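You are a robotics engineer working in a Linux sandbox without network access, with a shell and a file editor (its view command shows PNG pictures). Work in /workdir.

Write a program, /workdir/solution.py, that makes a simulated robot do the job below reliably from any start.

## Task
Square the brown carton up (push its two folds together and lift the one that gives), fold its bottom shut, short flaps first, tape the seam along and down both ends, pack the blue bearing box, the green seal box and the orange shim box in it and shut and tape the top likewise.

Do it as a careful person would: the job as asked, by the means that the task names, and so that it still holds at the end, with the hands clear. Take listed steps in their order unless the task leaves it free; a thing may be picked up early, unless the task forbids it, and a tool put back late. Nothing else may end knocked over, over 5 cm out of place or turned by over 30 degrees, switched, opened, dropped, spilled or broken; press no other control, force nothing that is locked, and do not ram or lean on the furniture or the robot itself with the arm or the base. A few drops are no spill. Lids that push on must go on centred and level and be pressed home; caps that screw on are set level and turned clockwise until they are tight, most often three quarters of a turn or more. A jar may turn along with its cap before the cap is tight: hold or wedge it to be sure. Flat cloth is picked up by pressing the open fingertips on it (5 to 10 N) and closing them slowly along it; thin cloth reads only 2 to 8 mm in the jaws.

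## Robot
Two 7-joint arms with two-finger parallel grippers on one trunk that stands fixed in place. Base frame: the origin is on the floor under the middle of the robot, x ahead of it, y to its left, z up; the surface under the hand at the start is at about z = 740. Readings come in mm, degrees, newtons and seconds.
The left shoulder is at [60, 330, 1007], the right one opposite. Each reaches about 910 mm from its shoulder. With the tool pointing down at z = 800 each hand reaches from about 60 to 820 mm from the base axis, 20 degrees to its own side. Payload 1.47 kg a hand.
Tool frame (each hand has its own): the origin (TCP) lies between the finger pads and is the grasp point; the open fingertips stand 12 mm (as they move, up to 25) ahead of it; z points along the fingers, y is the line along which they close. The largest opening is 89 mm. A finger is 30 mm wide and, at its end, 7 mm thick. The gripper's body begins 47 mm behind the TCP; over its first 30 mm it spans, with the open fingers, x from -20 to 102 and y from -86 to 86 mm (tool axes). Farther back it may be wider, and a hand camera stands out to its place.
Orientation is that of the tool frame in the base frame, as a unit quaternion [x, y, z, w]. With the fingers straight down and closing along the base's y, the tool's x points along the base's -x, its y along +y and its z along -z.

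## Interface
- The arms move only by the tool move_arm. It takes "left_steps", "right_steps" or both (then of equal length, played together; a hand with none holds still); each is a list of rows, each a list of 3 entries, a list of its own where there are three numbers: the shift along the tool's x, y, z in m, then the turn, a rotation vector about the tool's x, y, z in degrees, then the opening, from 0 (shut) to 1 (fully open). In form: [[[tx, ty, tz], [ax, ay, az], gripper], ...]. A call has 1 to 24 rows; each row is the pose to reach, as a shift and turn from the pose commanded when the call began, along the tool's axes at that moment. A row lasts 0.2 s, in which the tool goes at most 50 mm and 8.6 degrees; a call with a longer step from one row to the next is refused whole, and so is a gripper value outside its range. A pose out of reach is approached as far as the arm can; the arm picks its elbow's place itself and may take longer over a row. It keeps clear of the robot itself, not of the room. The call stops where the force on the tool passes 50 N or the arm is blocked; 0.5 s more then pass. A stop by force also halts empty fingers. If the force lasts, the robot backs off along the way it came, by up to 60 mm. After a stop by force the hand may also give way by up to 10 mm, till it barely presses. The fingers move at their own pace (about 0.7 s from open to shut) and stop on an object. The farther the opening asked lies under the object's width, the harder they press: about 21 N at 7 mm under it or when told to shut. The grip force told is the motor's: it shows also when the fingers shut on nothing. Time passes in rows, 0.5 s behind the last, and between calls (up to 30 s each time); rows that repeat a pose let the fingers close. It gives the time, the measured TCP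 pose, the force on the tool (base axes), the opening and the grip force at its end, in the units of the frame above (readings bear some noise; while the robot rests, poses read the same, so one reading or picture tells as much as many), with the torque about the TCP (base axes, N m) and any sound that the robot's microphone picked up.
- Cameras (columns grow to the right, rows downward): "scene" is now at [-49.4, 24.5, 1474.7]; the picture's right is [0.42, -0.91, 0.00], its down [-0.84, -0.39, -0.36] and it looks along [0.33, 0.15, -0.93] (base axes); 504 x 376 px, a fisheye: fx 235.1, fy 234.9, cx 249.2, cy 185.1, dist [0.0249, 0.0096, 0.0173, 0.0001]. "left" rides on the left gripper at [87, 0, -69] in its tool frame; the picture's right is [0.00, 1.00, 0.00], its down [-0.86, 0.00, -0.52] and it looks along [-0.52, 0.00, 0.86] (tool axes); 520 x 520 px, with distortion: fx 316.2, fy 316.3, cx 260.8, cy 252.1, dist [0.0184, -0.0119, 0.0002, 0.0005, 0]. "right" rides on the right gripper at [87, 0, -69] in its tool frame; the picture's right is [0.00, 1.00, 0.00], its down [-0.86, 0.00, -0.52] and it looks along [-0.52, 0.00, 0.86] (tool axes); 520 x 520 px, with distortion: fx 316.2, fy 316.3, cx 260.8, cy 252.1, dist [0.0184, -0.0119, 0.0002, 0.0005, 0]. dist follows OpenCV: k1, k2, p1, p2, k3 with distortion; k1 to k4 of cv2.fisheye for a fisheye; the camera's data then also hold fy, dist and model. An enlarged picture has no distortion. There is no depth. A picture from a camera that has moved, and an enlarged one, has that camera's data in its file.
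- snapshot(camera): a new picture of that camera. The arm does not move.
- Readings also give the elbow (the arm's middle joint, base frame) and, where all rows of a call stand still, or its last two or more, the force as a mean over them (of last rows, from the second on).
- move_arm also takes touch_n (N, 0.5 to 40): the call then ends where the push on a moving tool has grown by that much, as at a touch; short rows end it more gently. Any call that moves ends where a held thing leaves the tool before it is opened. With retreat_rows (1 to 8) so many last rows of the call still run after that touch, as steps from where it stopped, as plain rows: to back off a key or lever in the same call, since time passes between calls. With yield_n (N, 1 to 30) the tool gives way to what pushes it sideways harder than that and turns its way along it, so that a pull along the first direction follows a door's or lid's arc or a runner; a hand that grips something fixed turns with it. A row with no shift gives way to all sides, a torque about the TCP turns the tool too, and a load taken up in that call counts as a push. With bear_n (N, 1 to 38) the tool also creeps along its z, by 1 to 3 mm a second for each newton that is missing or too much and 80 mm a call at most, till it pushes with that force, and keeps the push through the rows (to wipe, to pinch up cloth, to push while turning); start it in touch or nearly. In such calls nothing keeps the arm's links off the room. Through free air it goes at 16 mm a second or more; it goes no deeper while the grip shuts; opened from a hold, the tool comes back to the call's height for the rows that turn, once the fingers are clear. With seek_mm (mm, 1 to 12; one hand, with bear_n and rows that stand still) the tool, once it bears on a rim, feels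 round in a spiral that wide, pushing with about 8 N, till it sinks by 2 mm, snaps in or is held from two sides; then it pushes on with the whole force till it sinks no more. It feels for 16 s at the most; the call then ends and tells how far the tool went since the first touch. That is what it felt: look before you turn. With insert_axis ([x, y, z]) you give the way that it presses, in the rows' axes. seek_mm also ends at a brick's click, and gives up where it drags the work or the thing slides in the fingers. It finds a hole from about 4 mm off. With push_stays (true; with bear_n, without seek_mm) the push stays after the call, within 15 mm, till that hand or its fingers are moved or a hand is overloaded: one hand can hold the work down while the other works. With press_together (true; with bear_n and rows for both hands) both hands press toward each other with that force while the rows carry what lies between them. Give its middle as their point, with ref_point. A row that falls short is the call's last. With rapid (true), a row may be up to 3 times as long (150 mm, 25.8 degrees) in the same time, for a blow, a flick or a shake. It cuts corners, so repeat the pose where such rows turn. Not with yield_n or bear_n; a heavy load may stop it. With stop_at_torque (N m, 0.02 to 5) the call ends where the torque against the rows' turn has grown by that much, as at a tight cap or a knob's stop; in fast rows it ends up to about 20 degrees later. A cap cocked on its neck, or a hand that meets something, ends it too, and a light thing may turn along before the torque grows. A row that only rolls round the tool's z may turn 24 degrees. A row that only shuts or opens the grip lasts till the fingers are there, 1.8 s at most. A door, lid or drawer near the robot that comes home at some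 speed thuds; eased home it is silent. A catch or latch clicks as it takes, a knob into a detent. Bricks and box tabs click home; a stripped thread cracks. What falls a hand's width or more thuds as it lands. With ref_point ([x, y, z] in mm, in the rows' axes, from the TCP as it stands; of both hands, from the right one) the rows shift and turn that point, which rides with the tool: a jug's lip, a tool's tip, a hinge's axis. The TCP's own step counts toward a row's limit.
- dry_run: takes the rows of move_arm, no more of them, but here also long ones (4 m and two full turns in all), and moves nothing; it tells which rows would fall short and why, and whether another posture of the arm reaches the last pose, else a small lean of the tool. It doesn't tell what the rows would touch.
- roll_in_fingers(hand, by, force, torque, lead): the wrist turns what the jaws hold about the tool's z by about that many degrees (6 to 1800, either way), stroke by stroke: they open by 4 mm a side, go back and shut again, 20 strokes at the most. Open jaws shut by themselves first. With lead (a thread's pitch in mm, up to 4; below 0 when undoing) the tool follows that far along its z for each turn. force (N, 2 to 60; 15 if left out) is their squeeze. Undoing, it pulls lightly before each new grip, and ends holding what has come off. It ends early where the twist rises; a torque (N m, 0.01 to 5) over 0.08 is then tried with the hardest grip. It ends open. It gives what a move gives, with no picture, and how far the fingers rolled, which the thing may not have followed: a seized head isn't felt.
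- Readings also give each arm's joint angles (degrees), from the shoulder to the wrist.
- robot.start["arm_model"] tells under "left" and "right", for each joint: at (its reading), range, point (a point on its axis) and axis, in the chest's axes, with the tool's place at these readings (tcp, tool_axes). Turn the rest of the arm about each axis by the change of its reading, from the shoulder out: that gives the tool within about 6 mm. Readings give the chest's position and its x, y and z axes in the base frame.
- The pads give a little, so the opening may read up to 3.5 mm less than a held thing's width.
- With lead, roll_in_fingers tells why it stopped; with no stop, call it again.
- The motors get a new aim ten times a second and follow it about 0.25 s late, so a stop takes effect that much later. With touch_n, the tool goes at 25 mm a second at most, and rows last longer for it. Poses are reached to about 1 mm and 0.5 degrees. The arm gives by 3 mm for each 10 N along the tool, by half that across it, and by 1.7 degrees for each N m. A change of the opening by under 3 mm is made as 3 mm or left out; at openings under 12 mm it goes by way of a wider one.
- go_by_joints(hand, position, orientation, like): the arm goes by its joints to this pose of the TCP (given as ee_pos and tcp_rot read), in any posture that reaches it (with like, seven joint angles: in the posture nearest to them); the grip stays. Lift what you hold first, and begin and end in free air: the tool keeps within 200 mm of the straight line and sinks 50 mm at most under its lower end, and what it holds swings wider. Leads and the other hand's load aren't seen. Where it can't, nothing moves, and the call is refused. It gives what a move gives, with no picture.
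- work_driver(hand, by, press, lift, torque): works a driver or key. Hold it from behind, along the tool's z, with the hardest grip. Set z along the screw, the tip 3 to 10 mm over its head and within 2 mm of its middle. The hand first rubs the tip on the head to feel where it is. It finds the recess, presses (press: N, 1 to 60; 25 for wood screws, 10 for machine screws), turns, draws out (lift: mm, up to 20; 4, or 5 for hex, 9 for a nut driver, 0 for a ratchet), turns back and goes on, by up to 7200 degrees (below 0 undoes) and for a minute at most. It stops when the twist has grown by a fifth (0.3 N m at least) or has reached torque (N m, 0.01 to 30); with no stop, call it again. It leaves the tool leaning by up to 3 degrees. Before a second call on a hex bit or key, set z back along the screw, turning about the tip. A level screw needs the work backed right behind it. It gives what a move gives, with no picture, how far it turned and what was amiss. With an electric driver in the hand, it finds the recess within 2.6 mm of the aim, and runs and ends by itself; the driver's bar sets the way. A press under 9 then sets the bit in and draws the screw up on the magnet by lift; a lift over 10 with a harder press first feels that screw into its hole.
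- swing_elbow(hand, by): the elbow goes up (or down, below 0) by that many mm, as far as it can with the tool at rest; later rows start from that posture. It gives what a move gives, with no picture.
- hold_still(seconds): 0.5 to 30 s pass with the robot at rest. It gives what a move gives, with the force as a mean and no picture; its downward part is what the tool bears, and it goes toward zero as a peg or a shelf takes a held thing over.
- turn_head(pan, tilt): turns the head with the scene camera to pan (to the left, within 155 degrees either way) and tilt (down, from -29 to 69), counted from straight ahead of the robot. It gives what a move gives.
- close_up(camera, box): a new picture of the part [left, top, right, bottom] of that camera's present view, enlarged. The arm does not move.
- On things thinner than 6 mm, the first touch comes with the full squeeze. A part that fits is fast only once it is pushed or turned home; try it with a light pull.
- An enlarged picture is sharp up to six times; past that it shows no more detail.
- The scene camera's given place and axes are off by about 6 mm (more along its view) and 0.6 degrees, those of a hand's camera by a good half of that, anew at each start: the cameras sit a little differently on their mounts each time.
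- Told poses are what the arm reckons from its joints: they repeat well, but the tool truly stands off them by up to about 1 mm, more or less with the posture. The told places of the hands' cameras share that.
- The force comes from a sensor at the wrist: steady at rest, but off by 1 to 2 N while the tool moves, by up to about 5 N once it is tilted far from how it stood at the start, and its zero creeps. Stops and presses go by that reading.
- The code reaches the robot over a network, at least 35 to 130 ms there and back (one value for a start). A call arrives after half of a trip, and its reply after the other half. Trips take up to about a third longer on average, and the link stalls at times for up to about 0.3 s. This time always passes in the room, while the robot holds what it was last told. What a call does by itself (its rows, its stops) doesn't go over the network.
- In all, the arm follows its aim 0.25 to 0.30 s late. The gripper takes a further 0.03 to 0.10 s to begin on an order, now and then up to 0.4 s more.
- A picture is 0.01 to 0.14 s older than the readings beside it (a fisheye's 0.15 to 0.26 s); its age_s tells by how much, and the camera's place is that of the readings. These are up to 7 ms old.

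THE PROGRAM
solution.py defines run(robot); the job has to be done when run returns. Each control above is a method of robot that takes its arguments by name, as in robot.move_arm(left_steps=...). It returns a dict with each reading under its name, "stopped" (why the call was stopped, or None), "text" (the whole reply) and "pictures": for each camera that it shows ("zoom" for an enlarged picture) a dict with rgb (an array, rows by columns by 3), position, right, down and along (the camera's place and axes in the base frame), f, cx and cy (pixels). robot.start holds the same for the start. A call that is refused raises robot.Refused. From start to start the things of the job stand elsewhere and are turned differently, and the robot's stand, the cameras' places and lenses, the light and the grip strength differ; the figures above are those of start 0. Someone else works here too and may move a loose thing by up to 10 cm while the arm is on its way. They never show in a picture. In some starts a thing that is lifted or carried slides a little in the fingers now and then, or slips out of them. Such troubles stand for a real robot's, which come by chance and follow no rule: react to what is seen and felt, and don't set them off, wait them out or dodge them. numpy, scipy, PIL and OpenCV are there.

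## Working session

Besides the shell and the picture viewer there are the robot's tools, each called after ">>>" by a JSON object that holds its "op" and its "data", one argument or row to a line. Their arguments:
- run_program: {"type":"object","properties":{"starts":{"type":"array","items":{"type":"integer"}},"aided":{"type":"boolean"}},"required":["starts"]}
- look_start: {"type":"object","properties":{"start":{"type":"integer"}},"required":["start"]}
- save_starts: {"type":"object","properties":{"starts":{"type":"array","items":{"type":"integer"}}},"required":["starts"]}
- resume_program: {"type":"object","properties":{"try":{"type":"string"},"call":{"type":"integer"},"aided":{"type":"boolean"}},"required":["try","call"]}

Start 0 reads:
clock: 0.0
left_ee_pos: [462.5, 217.8, 1066.2]
left_tcp_rot: [0.0, 1.0, 0.0, 0.0]
left_wrist_force: [0.0, 0.0, 0.0]
left_moment: [0.0, 0.0, 0.0]
left_width: 88.9
left_gripper_force: 0.0
left_joint angles: [48.8, -13.9, -29.2, 113.2, -6.9, 79.1, -158.4]
left_elbow: [62.1, 366.9, 1301.9]
right_ee_pos: [610.9, -262.2, 980.6]
right_tcp_rot: [0.0, 1.0, 0.0, 0.0]
right_wrist_force: [0.0, 0.0, 0.0]
right_moment: [0.0, 0.0, 0.0]
right_width: 88.9
right_gripper_force: 0.0
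right_joint angles: [-50.6, 43.9, 81.7, 91.6, -43.7, 83.1, -145.4]
right_elbow: [233.3, -457.9, 1213.1]
chest position: [0.2, -0.1, 1007.0]
chest axes: [[1.0, 0.0, 0.0], [0.0, 1.0, 0.0], [0.0, 0.0, 1.0]]
head pan, tilt: [25.1, 68.8]
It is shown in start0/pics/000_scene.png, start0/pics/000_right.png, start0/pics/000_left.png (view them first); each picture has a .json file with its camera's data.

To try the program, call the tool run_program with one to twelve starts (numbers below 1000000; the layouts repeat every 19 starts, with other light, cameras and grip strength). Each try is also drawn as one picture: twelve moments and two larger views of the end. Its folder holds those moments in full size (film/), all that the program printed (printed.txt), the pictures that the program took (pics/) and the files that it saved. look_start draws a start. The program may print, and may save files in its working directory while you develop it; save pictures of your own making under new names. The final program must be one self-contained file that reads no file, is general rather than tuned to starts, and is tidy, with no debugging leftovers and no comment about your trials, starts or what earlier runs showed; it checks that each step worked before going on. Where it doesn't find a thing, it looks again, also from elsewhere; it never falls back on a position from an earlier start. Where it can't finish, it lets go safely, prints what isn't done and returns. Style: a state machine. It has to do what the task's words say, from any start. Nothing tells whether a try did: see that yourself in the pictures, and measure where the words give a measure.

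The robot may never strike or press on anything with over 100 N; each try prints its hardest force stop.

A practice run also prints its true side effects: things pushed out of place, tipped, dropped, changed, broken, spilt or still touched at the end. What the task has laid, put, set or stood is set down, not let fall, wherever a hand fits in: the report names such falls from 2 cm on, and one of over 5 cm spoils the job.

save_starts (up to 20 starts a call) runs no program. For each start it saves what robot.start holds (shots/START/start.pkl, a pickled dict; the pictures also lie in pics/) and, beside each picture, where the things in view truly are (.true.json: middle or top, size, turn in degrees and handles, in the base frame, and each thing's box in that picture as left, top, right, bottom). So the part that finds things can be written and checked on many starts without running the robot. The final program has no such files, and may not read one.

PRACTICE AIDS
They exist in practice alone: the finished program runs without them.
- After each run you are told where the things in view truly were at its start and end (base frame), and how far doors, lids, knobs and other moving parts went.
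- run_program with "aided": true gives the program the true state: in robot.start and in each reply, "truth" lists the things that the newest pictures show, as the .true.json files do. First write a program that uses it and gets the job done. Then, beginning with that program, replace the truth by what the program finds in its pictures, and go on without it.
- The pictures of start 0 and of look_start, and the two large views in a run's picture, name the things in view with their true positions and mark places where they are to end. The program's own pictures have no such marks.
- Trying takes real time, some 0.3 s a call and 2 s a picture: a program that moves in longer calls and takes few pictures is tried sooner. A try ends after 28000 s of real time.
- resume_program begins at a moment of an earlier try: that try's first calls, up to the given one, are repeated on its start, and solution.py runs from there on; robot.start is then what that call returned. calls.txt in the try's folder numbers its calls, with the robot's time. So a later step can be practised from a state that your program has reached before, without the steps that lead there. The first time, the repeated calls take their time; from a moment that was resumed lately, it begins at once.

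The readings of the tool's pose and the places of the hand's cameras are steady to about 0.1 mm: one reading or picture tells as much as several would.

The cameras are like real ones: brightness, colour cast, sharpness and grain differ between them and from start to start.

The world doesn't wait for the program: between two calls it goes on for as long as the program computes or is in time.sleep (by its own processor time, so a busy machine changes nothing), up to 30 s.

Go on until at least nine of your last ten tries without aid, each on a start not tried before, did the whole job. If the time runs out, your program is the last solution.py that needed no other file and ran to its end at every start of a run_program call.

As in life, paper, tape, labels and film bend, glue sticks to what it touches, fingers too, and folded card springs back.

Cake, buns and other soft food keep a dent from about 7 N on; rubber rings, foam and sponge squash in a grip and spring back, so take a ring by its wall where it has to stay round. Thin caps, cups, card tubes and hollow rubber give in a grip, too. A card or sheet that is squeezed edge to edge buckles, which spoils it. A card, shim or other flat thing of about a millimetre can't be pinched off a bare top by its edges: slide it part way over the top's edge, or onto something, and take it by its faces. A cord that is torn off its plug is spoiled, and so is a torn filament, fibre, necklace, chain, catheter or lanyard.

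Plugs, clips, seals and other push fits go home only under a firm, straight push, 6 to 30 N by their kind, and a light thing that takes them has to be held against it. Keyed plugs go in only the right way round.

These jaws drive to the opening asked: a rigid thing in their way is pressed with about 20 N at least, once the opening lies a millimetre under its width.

```bash
cd /workdir; ls -laR . | head -50; nproc; free -g; python3 -c "import sys; print(sys.version)"; pip list 2>/dev/null
```

```text
.:
total 16
drwxr-xr-x  4 agent agent 4096 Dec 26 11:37 .
drwxr-xr-x 22 root  root  4096 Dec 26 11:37 ..
drwxr-xr-x  2 agent agent 4096 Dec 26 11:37 pics
drwxr-xr-x  3 agent agent 4096 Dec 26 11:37 start0

./pics:
total 8
drwxr-xr-x 2 agent agent 4096 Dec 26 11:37 .
drwxr-xr-x 4 agent agent 4096 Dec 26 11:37 ..

./start0:
total 12
drwxr-xr-x 3 agent agent 4096 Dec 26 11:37 .
drwxr-xr-x 4 agent agent 4096 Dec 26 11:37 ..
drwxr-xr-x 2 agent agent 4096 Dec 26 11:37 pics

./start0/pics:
total 956
drwxr-xr-x 2 agent agent   4096 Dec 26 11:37 .
drwxr-xr-x 3 agent agent   4096 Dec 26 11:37 ..
-rw-r--r-- 1 agent agent    273 Jan  1  1970 000_left.json
-rw-r--r-- 1 agent agent 359151 Jan  1  1970 000_left.png
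-rw-r--r-- 1 agent agent    273 Jan  1  1970 000_right.json
-rw-r--r-- 1 agent agent 323772 Jan  1  1970 000_right.png
-rw-r--r-- 1 agent agent    269 Jan  1  1970 000_scene.json
-rw-r--r-- 1 agent agent 268716 Jan  1  1970 000_scene.png
2
               total        used        free      shared  buff/cache   available
Mem:               3           0           3           0           0           3
Swap:              0           0           0
3.13.15 (main, Aug  5 2026, 12:25:43) [GCC 15.3.0]
```

View /workdir/start0/pics/000_scene.png

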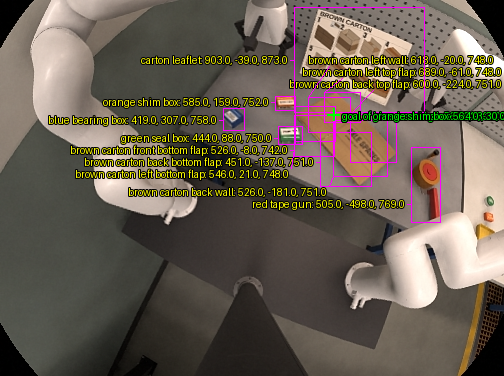

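View /workdir/start0/pics/000_right.png

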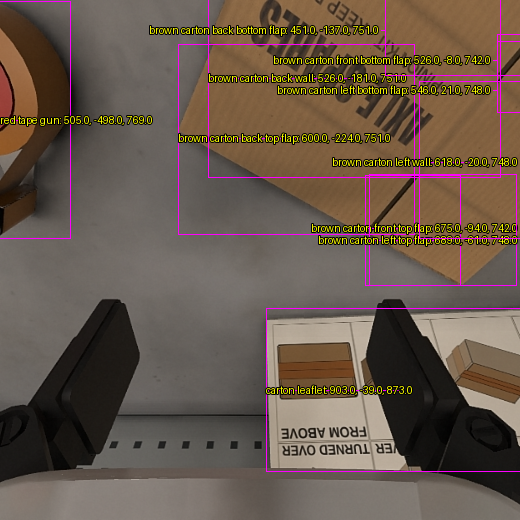

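View /workdir/start0/pics/000_left.png

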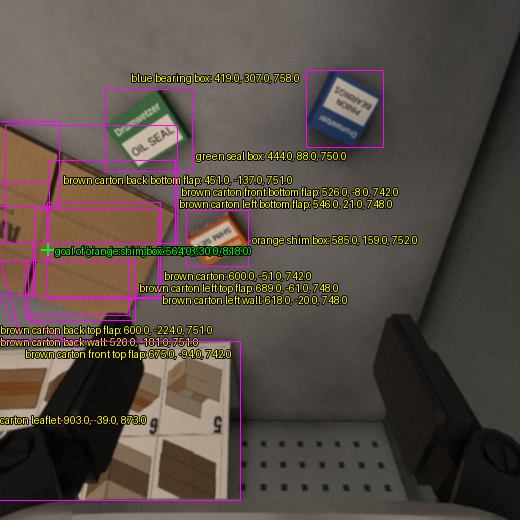

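>>> {"op": "save_starts", "data": {
  "starts": [0,1,2,3,4,5,6,7,8,9,10,11,12,13,14,15,16,17,18]
}}

```text
shots/0: start.pkl, pics/000_scene.true.json, pics/000_right.true.json, pics/000_left.true.json
shots/1: start.pkl, pics/000_scene.true.json, pics/000_right.true.json, pics/000_left.true.json
shots/2: start.pkl, pics/000_scene.true.json, pics/000_right.true.json, pics/000_left.true.json
shots/3: start.pkl, pics/000_scene.true.json, pics/000_right.true.json, pics/000_left.true.json
shots/4: start.pkl, pics/000_scene.true.json, pics/000_right.true.json, pics/000_left.true.json
shots/5: start.pkl, pics/000_scene.true.json, pics/000_right.true.json, pics/000_left.true.json
shots/6: start.pkl, pics/000_scene.true.json, pics/000_right.true.json, pics/000_left.true.json
shots/7: start.pkl, pics/000_scene.true.json, pics/000_right.true.json, pics/000_left.true.json
shots/8: start.pkl, pics/000_scene.true.json, pics/000_right.true.json, pics/000_left.true.json
shots/9: start.pkl, pics/000_scene.true.json, pics/000_right.true.json, pics/000_left.true.json
shots/10: start.pkl, pics/000_scene.true.json, pics/000_right.true.json, pics/000_left.true.json
shots/11: start.pkl, pics/000_scene.true.json, pics/000_right.true.json, pics/000_left.true.json
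shots/12: start.pkl, pics/000_scene.true.json, pics/000_right.true.json, pics/000_left.true.json
shots/13: start.pkl, pics/000_scene.true.json, pics/000_right.true.json, pics/000_left.true.json
shots/14: start.pkl, pics/000_scene.true.json, pics/000_right.true.json, pics/000_left.true.json
shots/15: start.pkl, pics/000_scene.true.json, pics/000_right.true.json, pics/000_left.true.json
shots/16: start.pkl, pics/000_scene.true.json, pics/000_right.true.json, pics/000_left.true.json
shots/17: start.pkl, pics/000_scene.true.json, pics/000_right.true.json, pics/000_left.true.json
shots/18: start.pkl, pics/000_scene.true.json, pics/000_right.true.json, pics/000_left.true.json
```

```bash
cd /workdir; ls -R shots/0; cat shots/0/pics/000_scene.true.json | python3 -m json.tool | tr -d '\n ' ; echo; python3 -c "
import pickle
s=pickle.load(open('shots/0/start.pkl','rb'))
for k,v in s.items():
    if k=='pictures':
        for c,p in v.items():
            print(c,{a:(b if a!='rgb' else b.shape) for a,b in p.items()})
    else: print(k,':',v)
"
```

```text
shots/0:
pics
start.pkl

shots/0/pics:
000_left.json
000_left.png
000_left.true.json
000_right.json
000_right.png
000_right.true.json
000_scene.json
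000_scene.png
000_scene.true.json
{"time_s":0.0,"things":[{"name":"browncarton","centre":[600.0,-51.0,742.0],"size":[220.0,96.0,4.0],"yaw":-120.0,"tilt":0,"foot_top_z":[740.0,743.0]},{"name":"bluebearingbox","centre":[419.0,307.0,758.0],"size":[56.0,56.0,36.0],"yaw":-114.0,"tilt":0,"foot_top_z":[740.0,776.0],"box":[223,108,244,130]},{"name":"browncartoninside","top":[564.0,-30.0,818.0],"size":[208.0,138.0],"yaw":-120.0},{"name":"greensealbox","centre":[444.0,88.0,750.0],"size":[75.0,58.0,20.0],"yaw":119.0,"tilt":0,"foot_top_z":[740.0,760.0],"box":[278,126,302,144]},{"name":"orangeshimbox","centre":[585.0,159.0,752.0],"size":[70.0,48.0,24.0],"yaw":-59.0,"tilt":0,"foot_top_z":[740.0,764.0],"box":[275,96,295,110]},{"name":"browncartonbacktopflap","centre":[600.0,-224.0,751.0],"handles":[[626.0,-238.0,751.0]],"moves":"turns","axis":[0.5,0.87,0.0],"pivot":[567.0,-205.0,751.0],"now":0.0,"shut_open":[90.0,0.0],"box":[350,114,396,162]},{"name":"browncartonbackwall","centre":[526.0,-181.0,751.0],"moves":"turns","axis":[-0.87,0.5,0.0],"pivot":[471.0,-276.0,749.0],"now":178.0,"shut_open":[90.0,0.0],"box":[333,120,387,176]},{"name":"browncartonfronttopflap","centre":[675.0,-94.0,742.0],"handles":[[701.0,-109.0,742.0]],"moves":"turns","axis":[-0.5,-0.87,0.0],"pivot":[642.0,-75.0,742.0],"now":0.0,"shut_open":[90.0,0.0]},{"name":"browncartonbackbottomflap","centre":[451.0,-137.0,751.0],"handles":[[407.0,-153.0,751.0]],"moves":"turns","axis":[-0.5,-0.87,0.0],"pivot":[484.0,-156.0,751.0],"now":0.0,"shut_open":[90.0,0.0],"box":[320,132,371,186]},{"name":"browncartonlefttopflap","centre":[689.0,-61.0,748.0],"handles":[[715.0,-76.0,748.0]],"moves":"turns","axis":[0.5,0.87,-0.03],"pivot":[656.0,-42.0,748.0],"now":0.0,"shut_open":[90.0,0.0],"box":[324,92,360,122]},{"name":"redtapegun","centre":[505.0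,-498.0,769.0],"size":[307.0,125.0,58.0],"yaw":15.0,"tilt":0,"foot_top_z":[740.0,798.0],"handles":[[419.0,-538.0,769.0]],"box":[411,147,440,222]},{"name":"browncartonleftwall","centre":[618.0,-20.0,748.0],"moves":"turns","axis":[-0.87,0.5,0.0],"pivot":[580.0,-85.0,749.0],"now":2.0,"shut_open":[90.0,0.0],"box":[308,97,350,132]},{"name":"browncartonfrontbottomflap","centre":[526.0,-8.0,742.0],"handles":[[518.0,38.0,742.0]],"moves":"turns","axis":[0.5,0.87,0.0],"pivot":[559.0,-27.0,742.0],"now":0.0,"shut_open":[90.0,0.0],"box":[294,115,334,156]},{"name":"browncartonleftbottomflap","centre":[546.0,21.0,748.0],"handles":[[509.0,15.0,749.0]],"moves":"turns","axis":[-0.5,-0.87,0.03],"pivot":[580.0,2.0,748.0],"now":0.0,"shut_open":[90.0,0.0],"box":[295,106,335,141]},{"name":"cartonleaflet","centre":[903.0,-39.0,873.0],"size":[420.0,193.0,265.0],"yaw":-87.0,"tilt":0,"foot_top_z":[740.0,1005.0],"box":[294,7,424,112]}]}
stopped : None
text : clock: 0.0
left_ee_pos: [462.5, 217.8, 1066.2]
left_tcp_rot: [0.0, 1.0, 0.0, 0.0]
left_wrist_force: [0.0, 0.0, 0.0]
left_moment: [0.0, 0.0, 0.0]
left_width: 88.9
left_gripper_force: 0.0
left_joint angles: [48.8, -13.9, -29.2, 113.2, -6.9, 79.1, -158.4]
left_elbow: [62.1, 366.9, 1301.9]
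right_ee_pos: [610.9, -262.2, 980.6]
right_tcp_rot: [0.0, 1.0, 0.0, 0.0]
right_wrist_force: [0.0, 0.0, 0.0]
right_moment: [0.0, 0.0, 0.0]
right_width: 88.9
right_gripper_force: 0.0
right_joint angles: [-50.6, 43.9, 81.7, 91.6, -43.7, 83.1, -145.4]
right_elbow: [233.3, -457.9, 1213.1]
chest position: [0.2, -0.1, 1007.0]
chest axes: [[1.0, 0.0, 0.0], [0.0, 1.0, 0.0], [0.0, 0.0, 1.0]]
head pan, tilt: [25.1, 68.8]
clock : 0.0
left_ee_pos : [462.5, 217.8, 1066.2]
left_tcp_rot : [0.0, 1.0, 0.0, 0.0]
left_wrist_force : [0.0, 0.0, 0.0]
left_moment : [0.0, 0.0, 0.0]
left_width : 88.9
left_gripper_force : 0.0
left_joint angles : [48.8, -13.9, -29.2, 113.2, -6.9, 79.1, -158.4]
left_elbow : [62.1, 366.9, 1301.9]
right_ee_pos : [610.9, -262.2, 980.6]
right_tcp_rot : [0.0, 1.0, 0.0, 0.0]
right_wrist_force : [0.0, 0.0, 0.0]
right_moment : [0.0, 0.0, 0.0]
right_width : 88.9
right_gripper_force : 0.0
right_joint angles : [-50.6, 43.9, 81.7, 91.6, -43.7, 83.1, -145.4]
right_elbow : [233.3, -457.9, 1213.1]
chest position : [0.2, -0.1, 1007.0]
chest axes : [[1.0, 0.0, 0.0], [0.0, 1.0, 0.0], [0.0, 0.0, 1.0]]
head pan, tilt : [25.1, 68.8]
scene {'position': array([ -49.4,   24.5, 1474.7]), 'right': array([ 0.4237, -0.9058,  0.    ]), 'down': array([-0.8442, -0.3949, -0.3624]), 'along': array([ 0.3282,  0.1535, -0.932 ]), 'f': 235.1, 'cx': 249.2, 'cy': 185.1, 'fy': 234.9, 'dist': array([0.0249, 0.0096, 0.0173, 0.0001]), 'model': 'fisheye', 'age_s': 0.185, 'rgb': (376, 504, 3)}
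right {'position': array([ 523.9, -262.9, 1049.8]), 'right': array([ 1.4e-03,  1.0e+00, -4.0e-04]), 'down': array([ 0.8556, -0.001 ,  0.5176]), 'along': array([ 0.5176, -0.0012, -0.8556]), 'f': 316.2, 'cx': 260.8, 'cy': 252.1, 'fy': 316.3, 'dist': array([ 0.0184, -0.0119,  0.0002,  0.0005,  0.    ]), 'model': 'radial', 'age_s': 0.103, 'rgb': (520, 520, 3)}
left {'position': array([ 374.3,  217.4, 1135.6]), 'right': array([ 2.6e-03,  1.0e+00, -1.0e-04]), 'down': array([ 0.8557, -0.0022,  0.5175]), 'along': array([ 0.5175, -0.0014, -0.8557]), 'f': 316.2, 'cx': 260.8, 'cy': 252.1, 'fy': 316.3, 'dist': array([ 0.0184, -0.0119,  0.0002,  0.0005,  0.    ]), 'model': 'radial', 'age_s': 0.074, 'rgb': (520, 520, 3)}
arm_model : {'left': {'at': [48.82, -13.93, -29.23, 113.22, -6.89, 79.09, -158.43], 'range': [[-175.0, 175.0], [-116.0, 118.0], [-175.0, 175.0], [-3.0, 181.0], [-175.0, 175.0], [-95.0, 178.0], [-175.0, 175.0]], 'point': [[60.0, 330.0, 0.0], [60.0, 330.0, 0.0], [13.5, 383.1, 284.4], [62.1, 366.5, 295.4], [391.7, 245.9, 306.1], [391.7, 245.9, 306.1], [462.4, 217.9, 209.0]], 'axis': [[0.0, 0.0, -1.0], [0.7526, 0.6585, 0.0], [0.1586, -0.1812, -0.9706], [0.3447, 0.9313, -0.1176], [-0.9128, 0.3618, 0.1895], [0.3685, 0.9296, 0.0002], [0.0001, -0.0002, 1.0]], 'slides': [False, False, False, False, False, False, False], 'tcp': [462.4, 217.9, 59.2], 'tool_axes': [[-1.0, 0.0008, 0.0001], [0.0008, 1.0, 0.0002], [-0.0001, 0.0002, -1.0]]}, 'right': {'at': [-50.56, 43.88, 81.75, 91.63, -43.7, 83.13, -145.41], 'range': [[-175.0, 175.0], [-116.0, 118.0], [-175.0, 175.0], [-3.0, 181.0], [-175.0, 175.0], [-95.0, 178.0], [-175.0, 175.0]], 'point': [[60.0, -330.0, 0.0], [60.0, -330.0, 0.0], [189.0, -486.8, 211.2], [232.6, -458.0, 206.0], [548.4, -305.2, 220.5], [548.4, -305.2, 220.5], [610.9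, -262.1, 123.5]], 'axis': [[0.0, 0.0, 1.0], [0.7723, 0.6352, 0.0], [0.4403, -0.5353, 0.7208], [-0.3423, 0.6421, 0.686], [0.8172, 0.5637, -0.1199], [-0.5678, 0.8232, 0.0001], [-0.0003, -0.0001, -1.0]], 'slides': [False, False, False, False, False, False, False], 'tcp': [610.9, -262.1, -26.3], 'tool_axes': [[-1.0, -0.0001, 0.0003], [-0.0001, 1.0, -0.0001], [-0.0003, -0.0001, -1.0]]}}
```

```bash
cd /workdir; python3 -c "
import json
for i in range(19):
    th={}
    for c in ['scene','left','right']:
        for t in json.load(open(f'shots/{i}/pics/000_{c}.true.json'))['things']:
            th[t['name']]=t
    print('---',i)
    for n,t in sorted(th.items()):
        if 'flap' in n or 'wall' in n: continue
        print('  ',n,t.get('centre',t.get('top')),t.get('size'),t.get('yaw'),t.get('handles',''))
"
python3 -c "
from PIL import Image
W=Image.new('RGB',(504*4,376*5))
for i in range(19):
    W.paste(Image.open(f'/workdir/shots/{i}/pics/000_scene.png'),(504*(i%4),376*(i//4)))
W.save('/tmp/all.png')
"
```

```text
--- 0
   blue bearing box [419.0, 307.0, 758.0] [56.0, 56.0, 36.0] -114.0 
   brown carton [600.0, -51.0, 742.0] [220.0, 96.0, 4.0] -120.0 
   brown carton inside [564.0, -30.0, 818.0] [208.0, 138.0] -120.0 
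   carton leaflet [903.0, -39.0, 873.0] [420.0, 193.0, 265.0] -87.0 
   green seal box [444.0, 88.0, 750.0] [75.0, 58.0, 20.0] 119.0 
   orange shim box [585.0, 159.0, 752.0] [70.0, 48.0, 24.0] -59.0 
   red tape gun [505.0, -498.0, 769.0] [307.0, 125.0, 58.0] 15.0 [[419.0, -538.0, 769.0]]
--- 1
   blue bearing box [410.0, 292.0, 758.0] [56.0, 56.0, 36.0] 84.0 
   brown carton [505.0, 18.0, 742.0] [220.0, 96.0, 4.0] -107.0 
   brown carton inside [465.0, 31.0, 818.0] [208.0, 138.0] -107.0 
   green seal box [500.0, 332.0, 750.0] [75.0, 58.0, 20.0] -115.0 
   orange shim box [577.0, 206.0, 752.0] [70.0, 48.0, 24.0] 119.0 
   red tape gun [583.0, -304.0, 769.0] [307.0, 125.0, 58.0] 20.0 [[500.0, -351.0, 769.0]]
--- 2
   blue bearing box [374.0, 179.0, 758.0] [56.0, 56.0, 36.0] 140.0 
   brown carton [496.0, -37.0, 742.0] [220.0, 96.0, 4.0] -109.0 
   brown carton inside [456.0, -24.0, 818.0] [208.0, 138.0] -109.0 
   carton leaflet [767.0, -61.0, 873.0] [420.0, 193.0, 265.0] -93.0 
   green seal box [487.0, 236.0, 750.0] [75.0, 58.0, 20.0] -167.0 
   orange shim box [544.0, 140.0, 752.0] [70.0, 48.0, 24.0] 170.0 
   red tape gun [597.0, -416.0, 769.0] [307.0, 125.0, 58.0] -2.0 [[502.0, -430.0, 769.0]]
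--- 3
   blue bearing box [443.0, 229.0, 758.0] [56.0, 56.0, 36.0] -41.0 
   brown carton [564.0, 4.0, 742.0] [220.0, 96.0, 4.0] -98.0 
   brown carton inside [523.0, 10.0, 818.0] [208.0, 138.0] -98.0 
   green seal box [569.0, 328.0, 750.0] [75.0, 58.0, 20.0] -156.0 
   orange shim box [713.0, 203.0, 752.0] [70.0, 48.0, 24.0] -141.0 
   red tape gun [512.0, -388.0, 769.0] [307.0, 125.0, 58.0] 34.0 [[444.0, -455.0, 769.0]]
--- 4
   blue bearing box [386.0, 246.0, 758.0] [56.0, 56.0, 36.0] -25.0 
   brown carton [544.0, 38.0, 742.0] [220.0, 96.0, 4.0] -91.0 
   brown carton inside [502.0, 39.0, 818.0] [208.0, 138.0] -91.0 
   green seal box [575.0, 293.0, 750.0] [75.0, 58.0, 20.0] 99.0 
   orange shim box [679.0, 225.0, 752.0] [70.0, 48.0, 24.0] -179.0 
   red tape gun [542.0, -341.0, 769.0] [307.0, 125.0, 58.0] 6.0 [[451.0, -368.0, 769.0]]
--- 5
   blue bearing box [531.0, 98.0, 758.0] [56.0, 56.0, 36.0] 171.0 
   brown carton [556.0, -81.0, 742.0] [220.0, 96.0, 4.0] -66.0 
   brown carton inside [517.0, -98.0, 818.0] [208.0, 138.0] -66.0 
   green seal box [635.0, 176.0, 750.0] [75.0, 58.0, 20.0] 133.0 
   orange shim box [438.0, 214.0, 752.0] [70.0, 48.0, 24.0] 21.0 
   red tape gun [620.0, -419.0, 769.0] [307.0, 125.0, 58.0] -11.0 [[525.0, -417.0, 769.0]]
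--- 6
   blue bearing box [460.0, 271.0, 758.0] [56.0, 56.0, 36.0] -137.0 
   brown carton [603.0, -71.0, 742.0] [220.0, 96.0, 4.0] -89.0 
   brown carton inside [561.0, -72.0, 818.0] [208.0, 138.0] -89.0 
   green seal box [624.0, 149.0, 750.0] [75.0, 58.0, 20.0] 150.0 
   orange shim box [592.0, 276.0, 752.0] [70.0, 48.0, 24.0] 139.0 
   red tape gun [624.0, -440.0, 769.0] [307.0, 125.0, 58.0] 30.0 [[552.0, -502.0, 769.0]]
--- 7
   blue bearing box [554.0, 125.0, 758.0] [56.0, 56.0, 36.0] 9.0 
   brown carton [505.0, -75.0, 742.0] [220.0, 96.0, 4.0] -80.0 
   brown carton inside [463.0, -83.0, 818.0] [208.0, 138.0] -80.0 
   green seal box [646.0, 228.0, 750.0] [75.0, 58.0, 20.0] 81.0 
   orange shim box [693.0, 128.0, 752.0] [70.0, 48.0, 24.0] 15.0 
--- 8
   blue bearing box [638.0, 174.0, 758.0] [56.0, 56.0, 36.0] 8.0 
   brown carton [628.0, 0.0, 742.0] [220.0, 96.0, 4.0] -109.0 
   brown carton inside [588.0, 14.0, 818.0] [208.0, 138.0] -109.0 
   green seal box [739.0, 250.0, 750.0] [75.0, 58.0, 20.0] 32.0 
   orange shim box [563.0, 217.0, 752.0] [70.0, 48.0, 24.0] 98.0 
   red tape gun [642.0, -345.0, 769.0] [307.0, 125.0, 58.0] -4.0 [[548.0, -355.0, 769.0]]
--- 9
   blue bearing box [387.0, 248.0, 758.0] [56.0, 56.0, 36.0] -105.0 
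   brown carton [456.0, -63.0, 742.0] [220.0, 96.0, 4.0] -10.0 
   brown carton inside [449.0, -104.0, 818.0] [208.0, 138.0] -10.0 
   green seal box [553.0, 281.0, 750.0] [75.0, 58.0, 20.0] 39.0 
   orange shim box [668.0, 219.0, 752.0] [70.0, 48.0, 24.0] 30.0 
   red tape gun [571.0, -485.0, 769.0] [307.0, 125.0, 58.0] -1.0 [[477.0, -501.0, 769.0]]
--- 10
   blue bearing box [468.0, 260.0, 758.0] [56.0, 56.0, 36.0] -16.0 
   brown carton inside [625.0, 14.0, 818.0] [208.0, 138.0] -175.0 
   green seal box [560.0, 262.0, 750.0] [75.0, 58.0, 20.0] -2.0 
   orange shim box [446.0, 172.0, 752.0] [70.0, 48.0, 24.0] -180.0 
   red tape gun [564.0, -451.0, 769.0] [307.0, 125.0, 58.0] 10.0 [[475.0, -484.0, 769.0]]
--- 11
   blue bearing box [706.0, 132.0, 758.0] [56.0, 56.0, 36.0] -129.0 
   brown carton [541.0, -38.0, 742.0] [220.0, 96.0, 4.0] -111.0 
   brown carton inside [501.0, -23.0, 818.0] [208.0, 138.0] -111.0 
   green seal box [577.0, 288.0, 750.0] [75.0, 58.0, 20.0] -122.0 
   orange shim box [529.0, 139.0, 752.0] [70.0, 48.0, 24.0] 140.0 
--- 12
   blue bearing box [511.0, 130.0, 758.0] [56.0, 56.0, 36.0] 89.0 
   brown carton [534.0, -51.0, 742.0] [220.0, 96.0, 4.0] -95.0 
   brown carton inside [492.0, -48.0, 818.0] [208.0, 138.0] -95.0 
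   green seal box [433.0, 217.0, 750.0] [75.0, 58.0, 20.0] 10.0 
   orange shim box [718.0, 233.0, 752.0] [70.0, 48.0, 24.0] 6.0 
   red tape gun [617.0, -420.0, 769.0] [307.0, 125.0, 58.0] -11.0 [[521.0, -420.0, 769.0]]
--- 13
   blue bearing box [626.0, 182.0, 758.0] [56.0, 56.0, 36.0] 3.0 
   brown carton [370.0, -40.0, 742.0] [220.0, 96.0, 4.0] -67.0 
   brown carton inside [331.0, -57.0, 818.0] [208.0, 138.0] -67.0 
   green seal box [427.0, 187.0, 750.0] [75.0, 58.0, 20.0] -26.0 
   orange shim box [548.0, 94.0, 752.0] [70.0, 48.0, 24.0] 20.0 
   red tape gun [440.0, -404.0, 769.0] [307.0, 125.0, 58.0] 5.0 [[348.0, -429.0, 769.0]]
--- 14
   blue bearing box [411.0, 273.0, 758.0] [56.0, 56.0, 36.0] 81.0 
   brown carton [520.0, -17.0, 742.0] [220.0, 96.0, 4.0] -88.0 
   brown carton inside [478.0, -19.0, 818.0] [208.0, 138.0] -88.0 
   carton leaflet [822.0, -24.0, 873.0] [420.0, 193.0, 265.0] -75.0 
   green seal box [598.0, 271.0, 750.0] [75.0, 58.0, 20.0] 84.0 
   orange shim box [378.0, 175.0, 752.0] [70.0, 48.0, 24.0] 175.0 
   red tape gun [534.0, -492.0, 769.0] [307.0, 125.0, 58.0] 1.0 [[441.0, -512.0, 769.0]]
--- 15
   blue bearing box [345.0, 159.0, 758.0] [56.0, 56.0, 36.0] -159.0 
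   brown carton [377.0, -39.0, 742.0] [220.0, 96.0, 4.0] -58.0 
   brown carton inside [341.0, -61.0, 818.0] [208.0, 138.0] -58.0 
   carton leaflet [725.0, -113.0, 873.0] [420.0, 193.0, 265.0] -90.0 
   green seal box [335.0, 287.0, 750.0] [75.0, 58.0, 20.0] -83.0 
   orange shim box [518.0, 276.0, 752.0] [70.0, 48.0, 24.0] -87.0 
--- 16
   blue bearing box [480.0, 201.0, 758.0] [56.0, 56.0, 36.0] -86.0 
   brown carton [569.0, -44.0, 742.0] [220.0, 96.0, 4.0] -105.0 
   brown carton inside [528.0, -33.0, 818.0] [208.0, 138.0] -105.0 
   green seal box [657.0, 290.0, 750.0] [75.0, 58.0, 20.0] 38.0 
   orange shim box [753.0, 139.0, 752.0] [70.0, 48.0, 24.0] -90.0 
   red tape gun [571.0, -428.0, 769.0] [307.0, 125.0, 58.0] 35.0 [[504.0, -495.0, 769.0]]
--- 17
   blue bearing box [409.0, 40.0, 758.0] [56.0, 56.0, 36.0] 16.0 
   brown carton [602.0, -97.0, 742.0] [220.0, 96.0, 4.0] -73.0 
   brown carton inside [562.0, -109.0, 818.0] [208.0, 138.0] -73.0 
   green seal box [515.0, 238.0, 750.0] [75.0, 58.0, 20.0] -113.0 
   orange shim box [510.0, 135.0, 752.0] [70.0, 48.0, 24.0] -170.0 
   red tape gun [628.0, -457.0, 769.0] [307.0, 125.0, 58.0] 0.0 [[535.0, -474.0, 769.0]]
--- 18
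   blue bearing box [606.0, 235.0, 758.0] [56.0, 56.0, 36.0] 142.0 
   brown carton [441.0, -46.0, 742.0] [220.0, 96.0, 4.0] -80.0 
   brown carton inside [399.0, -54.0, 818.0] [208.0, 138.0] -80.0 
   green seal box [475.0, 188.0, 750.0] [75.0, 58.0, 20.0] -46.0 
   orange shim box [737.0, 124.0, 752.0] [70.0, 48.0, 24.0] -136.0 
```

View /tmp/all.png

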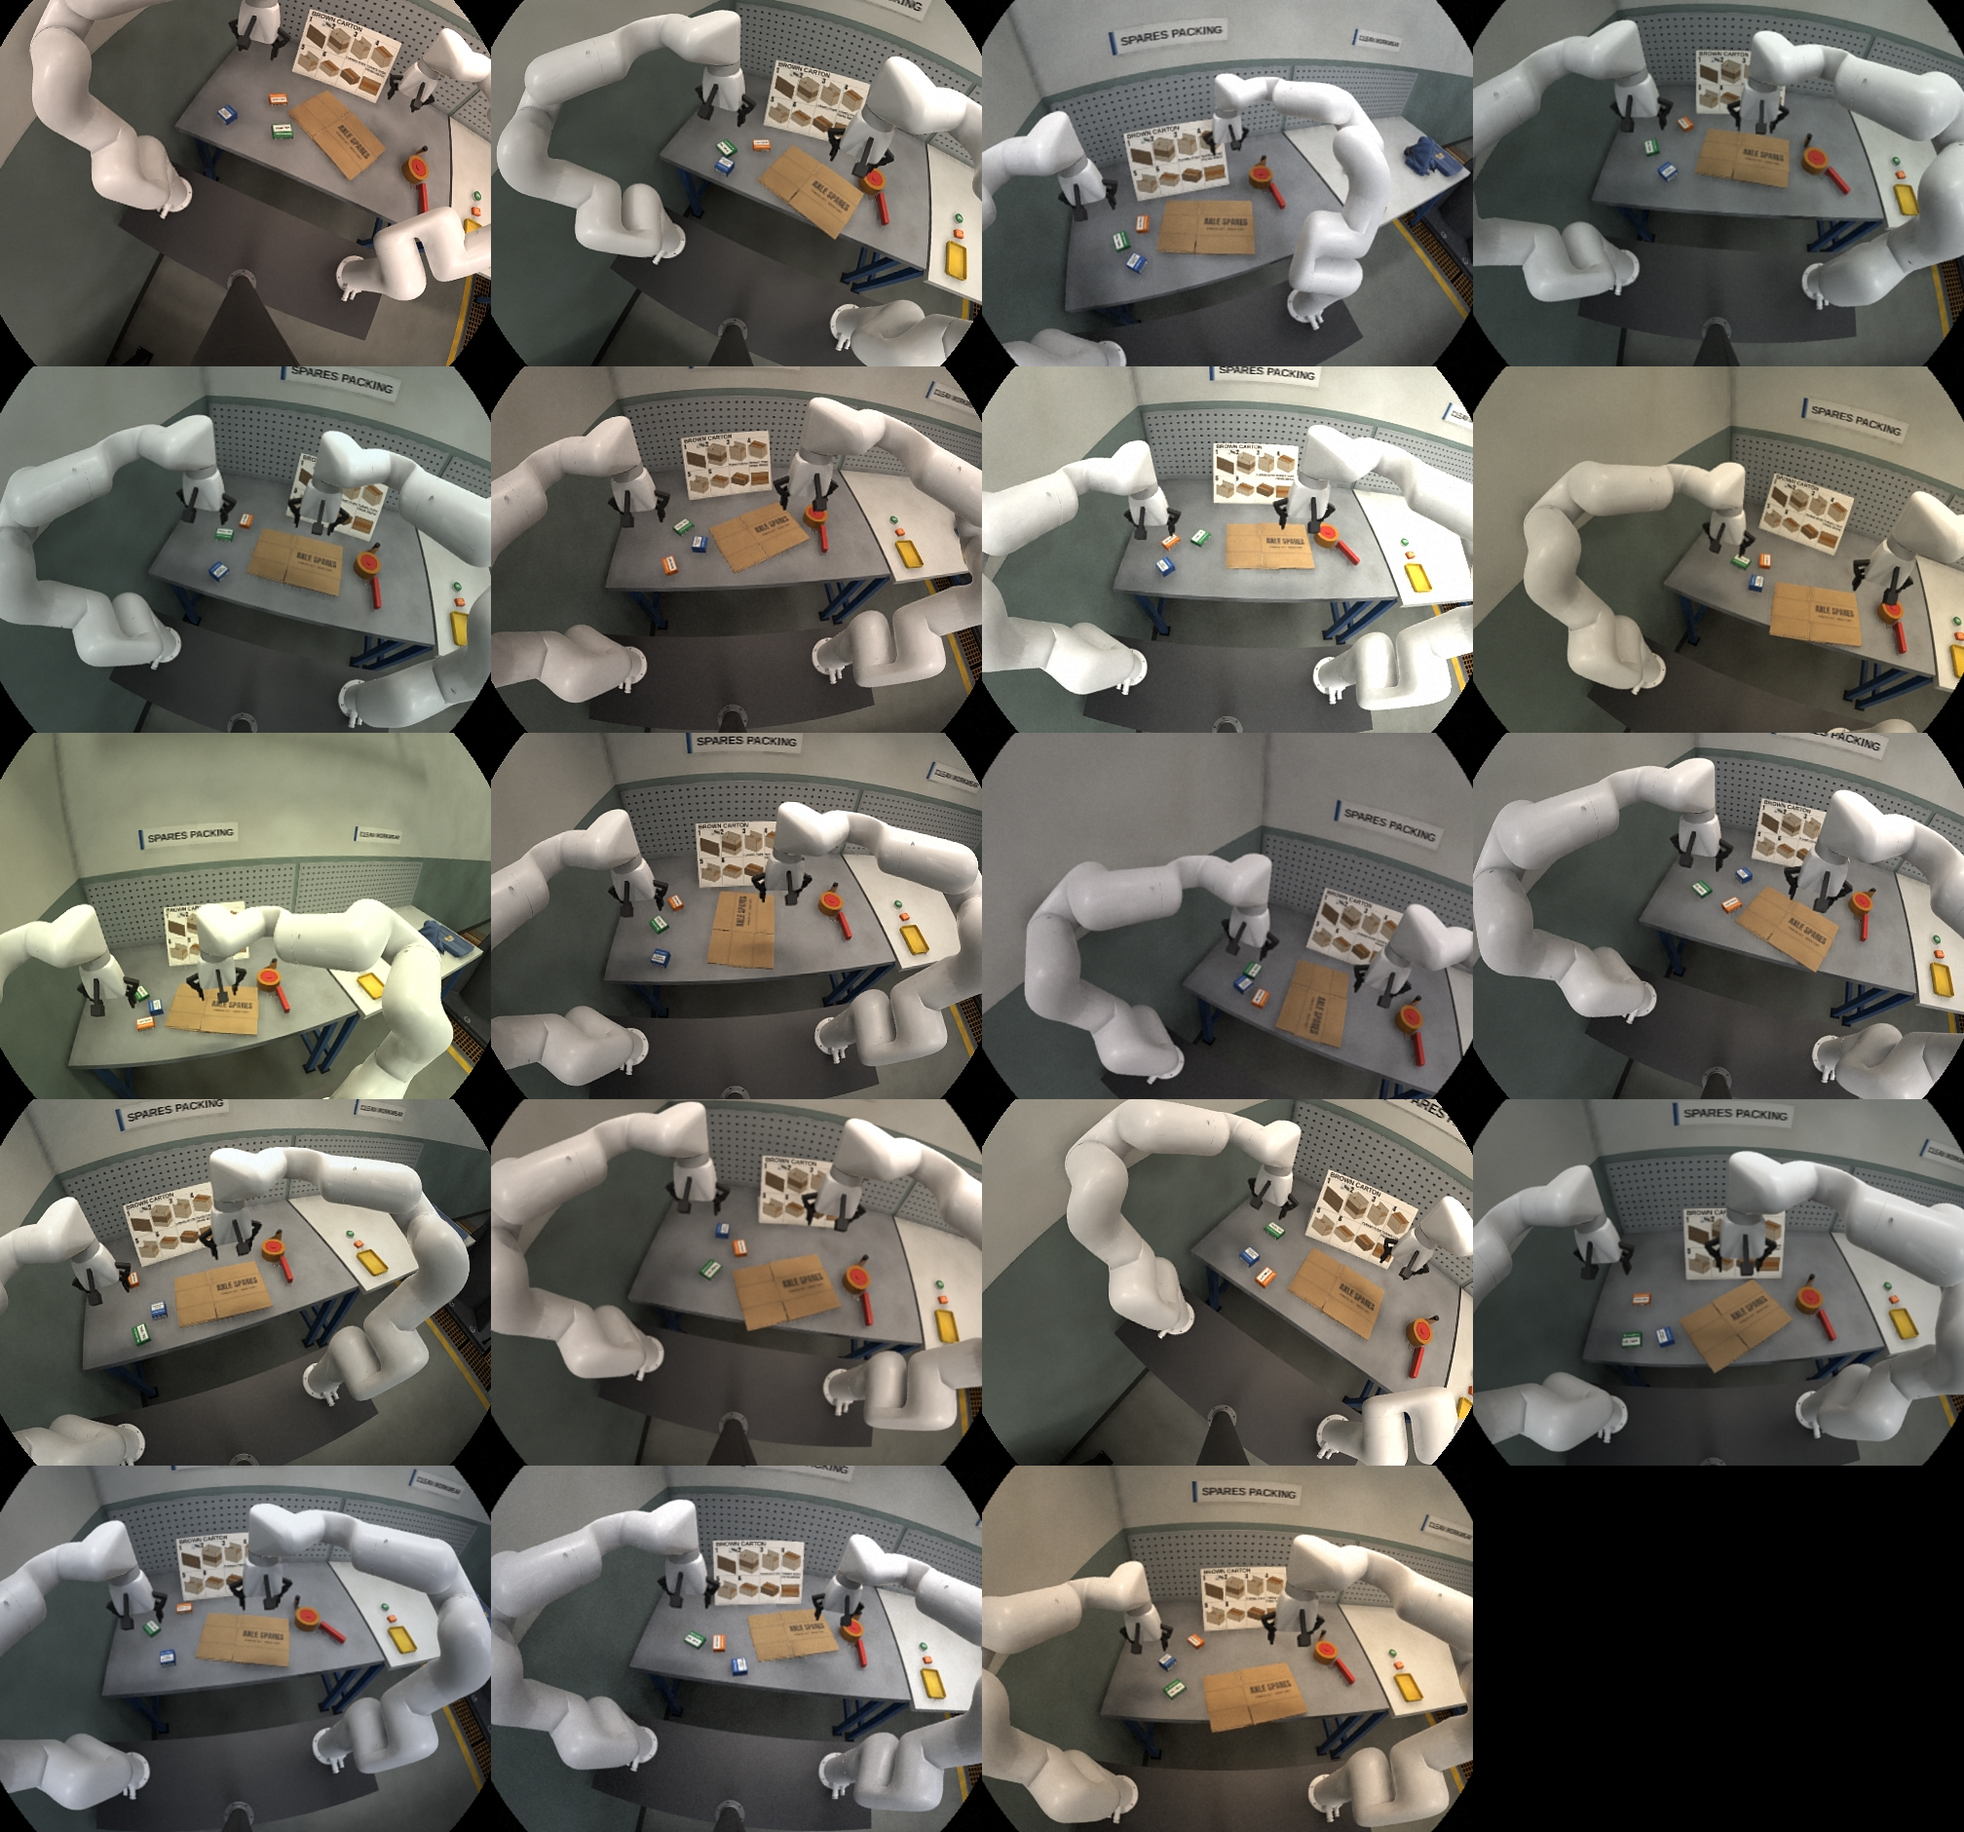

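```bash
cd /workdir; cat > solution.py <<'EOF'
import numpy as np, json
from PIL import Image
from scipy.spatial.transform import Rotation as R
def run(robot):
    print([m for m in dir(robot) if not m.startswith('_')])
    r=robot.turn_head(pan=0,tilt=50)
    print(r['text'])
    print(r.keys())
    r=robot.go_by_joints(hand='right',position=[450,-450,1050],orientation=[0,1,0,0])
    print(r['text'])
    r=robot.snapshot(camera='scene')
    print(r['text'])
    print(json.dumps(r.get('truth')))
    r=robot.close_up(camera='scene',box=[200,80,330,190])
    print(r['text'])
    print({k:v for k,v in r['pictures']['zoom'].items() if k!='rgb'}, r['pictures']['zoom']['rgb'].shape)
    r=robot.snapshot(camera='right')
    print(json.dumps(r.get('truth')))
    r=robot.close_up(camera='right',box=[100,50,420,370])
    print(r['text'])
EOF
```

```text
(no output)
```

>>> {"op": "run_program", "data": {
  "starts": [0],
  "aided": true
}}

```text
start 0: the program ran to its end; ended at 5 s after 6 calls; force stops 0; side effects: none; picture: runs/002_start0/film.png
truly, at the start (base frame, mm): brown carton middle [600.0, -51.0, 742.0], turned -120.0 degrees; blue bearing box middle [419.0, 307.0, 758.0], turned -114.0 degrees; brown carton inside top [564.0, -30.0, 818.0], turned -120.0 degrees; green seal box middle [444.0, 88.0, 750.0], turned 119.0 degrees; orange shim box middle [585.0, 159.0, 752.0], turned -59.0 degrees; brown carton back top flap middle [600.0, -224.0, 751.0], turned to 0.0 degrees (shut 90.0, open 0.0); brown carton back wall middle [526.0, -181.0, 751.0], turned to 178.0 degrees (shut 90.0, open 0.0); brown carton front top flap middle [675.0, -94.0, 742.0], turned to 0.0 degrees (shut 90.0, open 0.0); brown carton back bottom flap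 middle [451.0, -137.0, 751.0], turned to 0.0 degrees (shut 90.0, open 0.0); brown carton left top flap middle [689.0, -61.0, 748.0], turned to 0.0 degrees (shut 90.0, open 0.0); red tape gun middle [505.0, -498.0, 769.0], turned 15.0 degrees; brown carton left wall middle [618.0, -20.0, 748.0], turned to 2.0 degrees (shut 90.0, open 0.0); brown carton front bottom flap middle [526.0, -8.0, 742.0], turned to 0.0 degrees (shut 90.0, open 0.0); brown carton left bottom flap middle [546.0, 21.0, 748.0], turned to 0.0 degrees (shut 90.0, open 0.0); carton leaflet middle [903.0, -39.0, 873.0], turned -87.0 degrees
truly, at the end (base frame, mm): brown carton middle [600.0, -51.0, 742.0], turned -120.0 degrees; blue bearing box middle [419.0, 307.0, 758.0], turned -114.0 degrees; brown carton inside top [564.0, -30.0, 818.0], turned -120.0 degrees; green seal box middle [444.0, 88.0, 750.0], turned 119.0 degrees; orange shim box middle [585.0, 159.0, 752.0], turned -59.0 degrees; red tape gun middle [505.0, -498.0, 769.0], turned 15.0 degrees; brown carton left bottom flap middle [546.0, 21.0, 748.0], turned to 0.0 degrees (shut 90.0, open 0.0); brown carton right top flap middle [579.0, -252.0, 744.0], turned to -0.0 degrees (shut 90.0, open 0.0); brown carton right wall middle [508.0, -211.0, 744.0], turned to 2.0 degrees (shut 90.0, open 0.0); brown carton front bottom flap middle [526.0, -8.0, 742.0], turned to 0.0 degrees (shut 90.0, open 0.0); brown carton back top flap middle [600.0, -224.0, 751.0], turned to 0.0 degrees (shut 90.0, open 0.0); brown carton back wall middle [526.0, -181.0, 751.0], turned to 178.0 degrees (shut 90.0, open 0.0); brown carton right bottom flap middle [437.0, -170.0, 744.0], turned to -0.0 degrees (shut 90.0, open 0.0); brown carton left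 wall middle [618.0, -20.0, 748.0], turned to 2.0 degrees (shut 90.0, open 0.0); brown carton back bottom flap middle [451.0, -137.0, 751.0], turned to 0.0 degrees (shut 90.0, open 0.0)
truly, parts that move: brown carton back top flap turns from 90 (shut) to 0 (open) degrees: 0 at the start, 0 to 0 on the way, 0 at the end; brown carton back wall turns from 90 (shut) to 0 (open) degrees: 178 at the start, 178 to 178 on the way, 178 at the end; brown carton front top flap turns from 90 (shut) to 0 (open) degrees: 0 at the start, 0 to 0 on the way, 0 at the end; brown carton back bottom flap turns from 90 (shut) to 0 (open) degrees: 0 at the start, 0 to 0 on the way, 0 at the end; brown carton left top flap turns from 90 (shut) to 0 (open) degrees: 0 at the start, 0 to 0 on the way, 0 at the end; brown carton left wall turns from 90 (shut) to 0 (open) degrees: 2 at the start, 2 to 2 on the way, 2 at the end; brown carton front bottom flap turns from 90 (shut) to 0 (open) degrees: 0 at the start, 0 to 0 on the way, 0 at the end; brown carton left bottom flap turns from 90 (shut) to 0 (open) degrees: 0 at the start, 0 to 0 on the way, 0 at the end
-30.0, 818.0], "size": [208.0, 138.0], "yaw": -120.0}, {"name": "green seal box", "centre": [444.0, 88.0, 750.0], "size": [75.0, 58.0, 20.0], "yaw": 119.0, "tilt": 0, "foot_top_z": [740.0, 760.0]}, {"name": "orange shim box", "centre": [585.0, 159.0, 752.0], "size": [70.0, 48.0, 24.0], "yaw": -59.0, "tilt": 0, "foot_top_z": [740.0, 764.0]}, {"name": "red tape gun", "centre": [505.0, -498.0, 769.0], "size": [307.0, 125.0, 58.0], "yaw": 15.0, "tilt": 0, "foot_top_z": [740.0, 798.0], "handles": [[419.0, -538.0, 769.0]]}, {"name": "brown carton left bottom flap", "centre": [546.0, 21.0, 748.0], "handles": [[509.0, 15.0, 749.0]], "moves":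 "turns", "axis": [-0.5, -0.87, 0.03], "pivot": [580.0, 2.0, 748.0], "now": 0.0, "shut_open": [90.0, 0.0]}, {"name": "brown carton right top flap", "centre": [579.0, -252.0, 744.0], "handles": [[605.0, -267.0, 744.0]], "moves": "turns", "axis": [-0.5, -0.87, 0.03], "pivot": [546.0, -233.0, 744.0], "now": -0.0, "shut_open": [90.0, 0.0]}, {"name": "brown carton right wall", "centre": [508.0, -211.0, 744.0], "moves": "turns", "axis": [-0.87, 0.5, 0.0], "pivot": [545.0, -146.0, 743.0], "now": 2.0, "shut_open": [90.0, 0.0]}, {"name": "brown carton front bottom flap", "centre": [526.0, -8.0, 742.0], "handles": [[518.0, 38.0, 742.0]], "moves": "turns", "axis": [0.5, 0.87, 0.0], "pivot": [559.0, -27.0, 742.0], "now": 0.0, "shut_open": [90.0, 0.0]}, {"name": "brown carton back top flap", "centre": [600.0, -224.0, 751.0], "handles": [[626.0, -238.0, 751.0]], "moves": "turns", "axis": [0.5, 0.87, 0.0], "pivot": [567.0, -205.0, 751.0], "now": 0.0, "shut_open": [90.0, 0.0]}, {"name": "brown carton back wall", "centre": [526.0, -181.0, 751.0], "moves": "turns", "axis": [-0.87, 0.5, 0.0], "pivot": [471.0, -276.0, 749.0], "now": 178.0, "shut_open": [90.0, 0.0]}, {"name": "brown carton right bottom flap", "centre": [437.0, -170.0, 744.0], "handles": [[423.0, -134.0, 744.0]], "moves": "turns", "axis": [0.5, 0.87, -0.03], "pivot": [470.0, -189.0, 744.0], "now": -0.0, "shut_open": [90.0, 0.0]}, {"name": "brown carton left wall", "centre": [618.0, -20.0, 748.0], "moves": "turns", "axis": [-0.87, 0.5, 0.0], "pivot": [580.0, -85.0, 749.0], "now": 2.0, "shut_open": [90.0, 0.0]}, {"name": "brown carton back bottom flap", "centre": [451.0, -137.0, 751.0], "handles": [[407.0, -153.0, 751.0]], "moves": "turns", "axis": [-0.5, -0.87, 0.0], "pivot": [484.0, -156.0, 751.0], "now": 0.0, "shut_open": [90.0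, 0.0]}]
1.63 times; it has an f, cx and cy of its own
```

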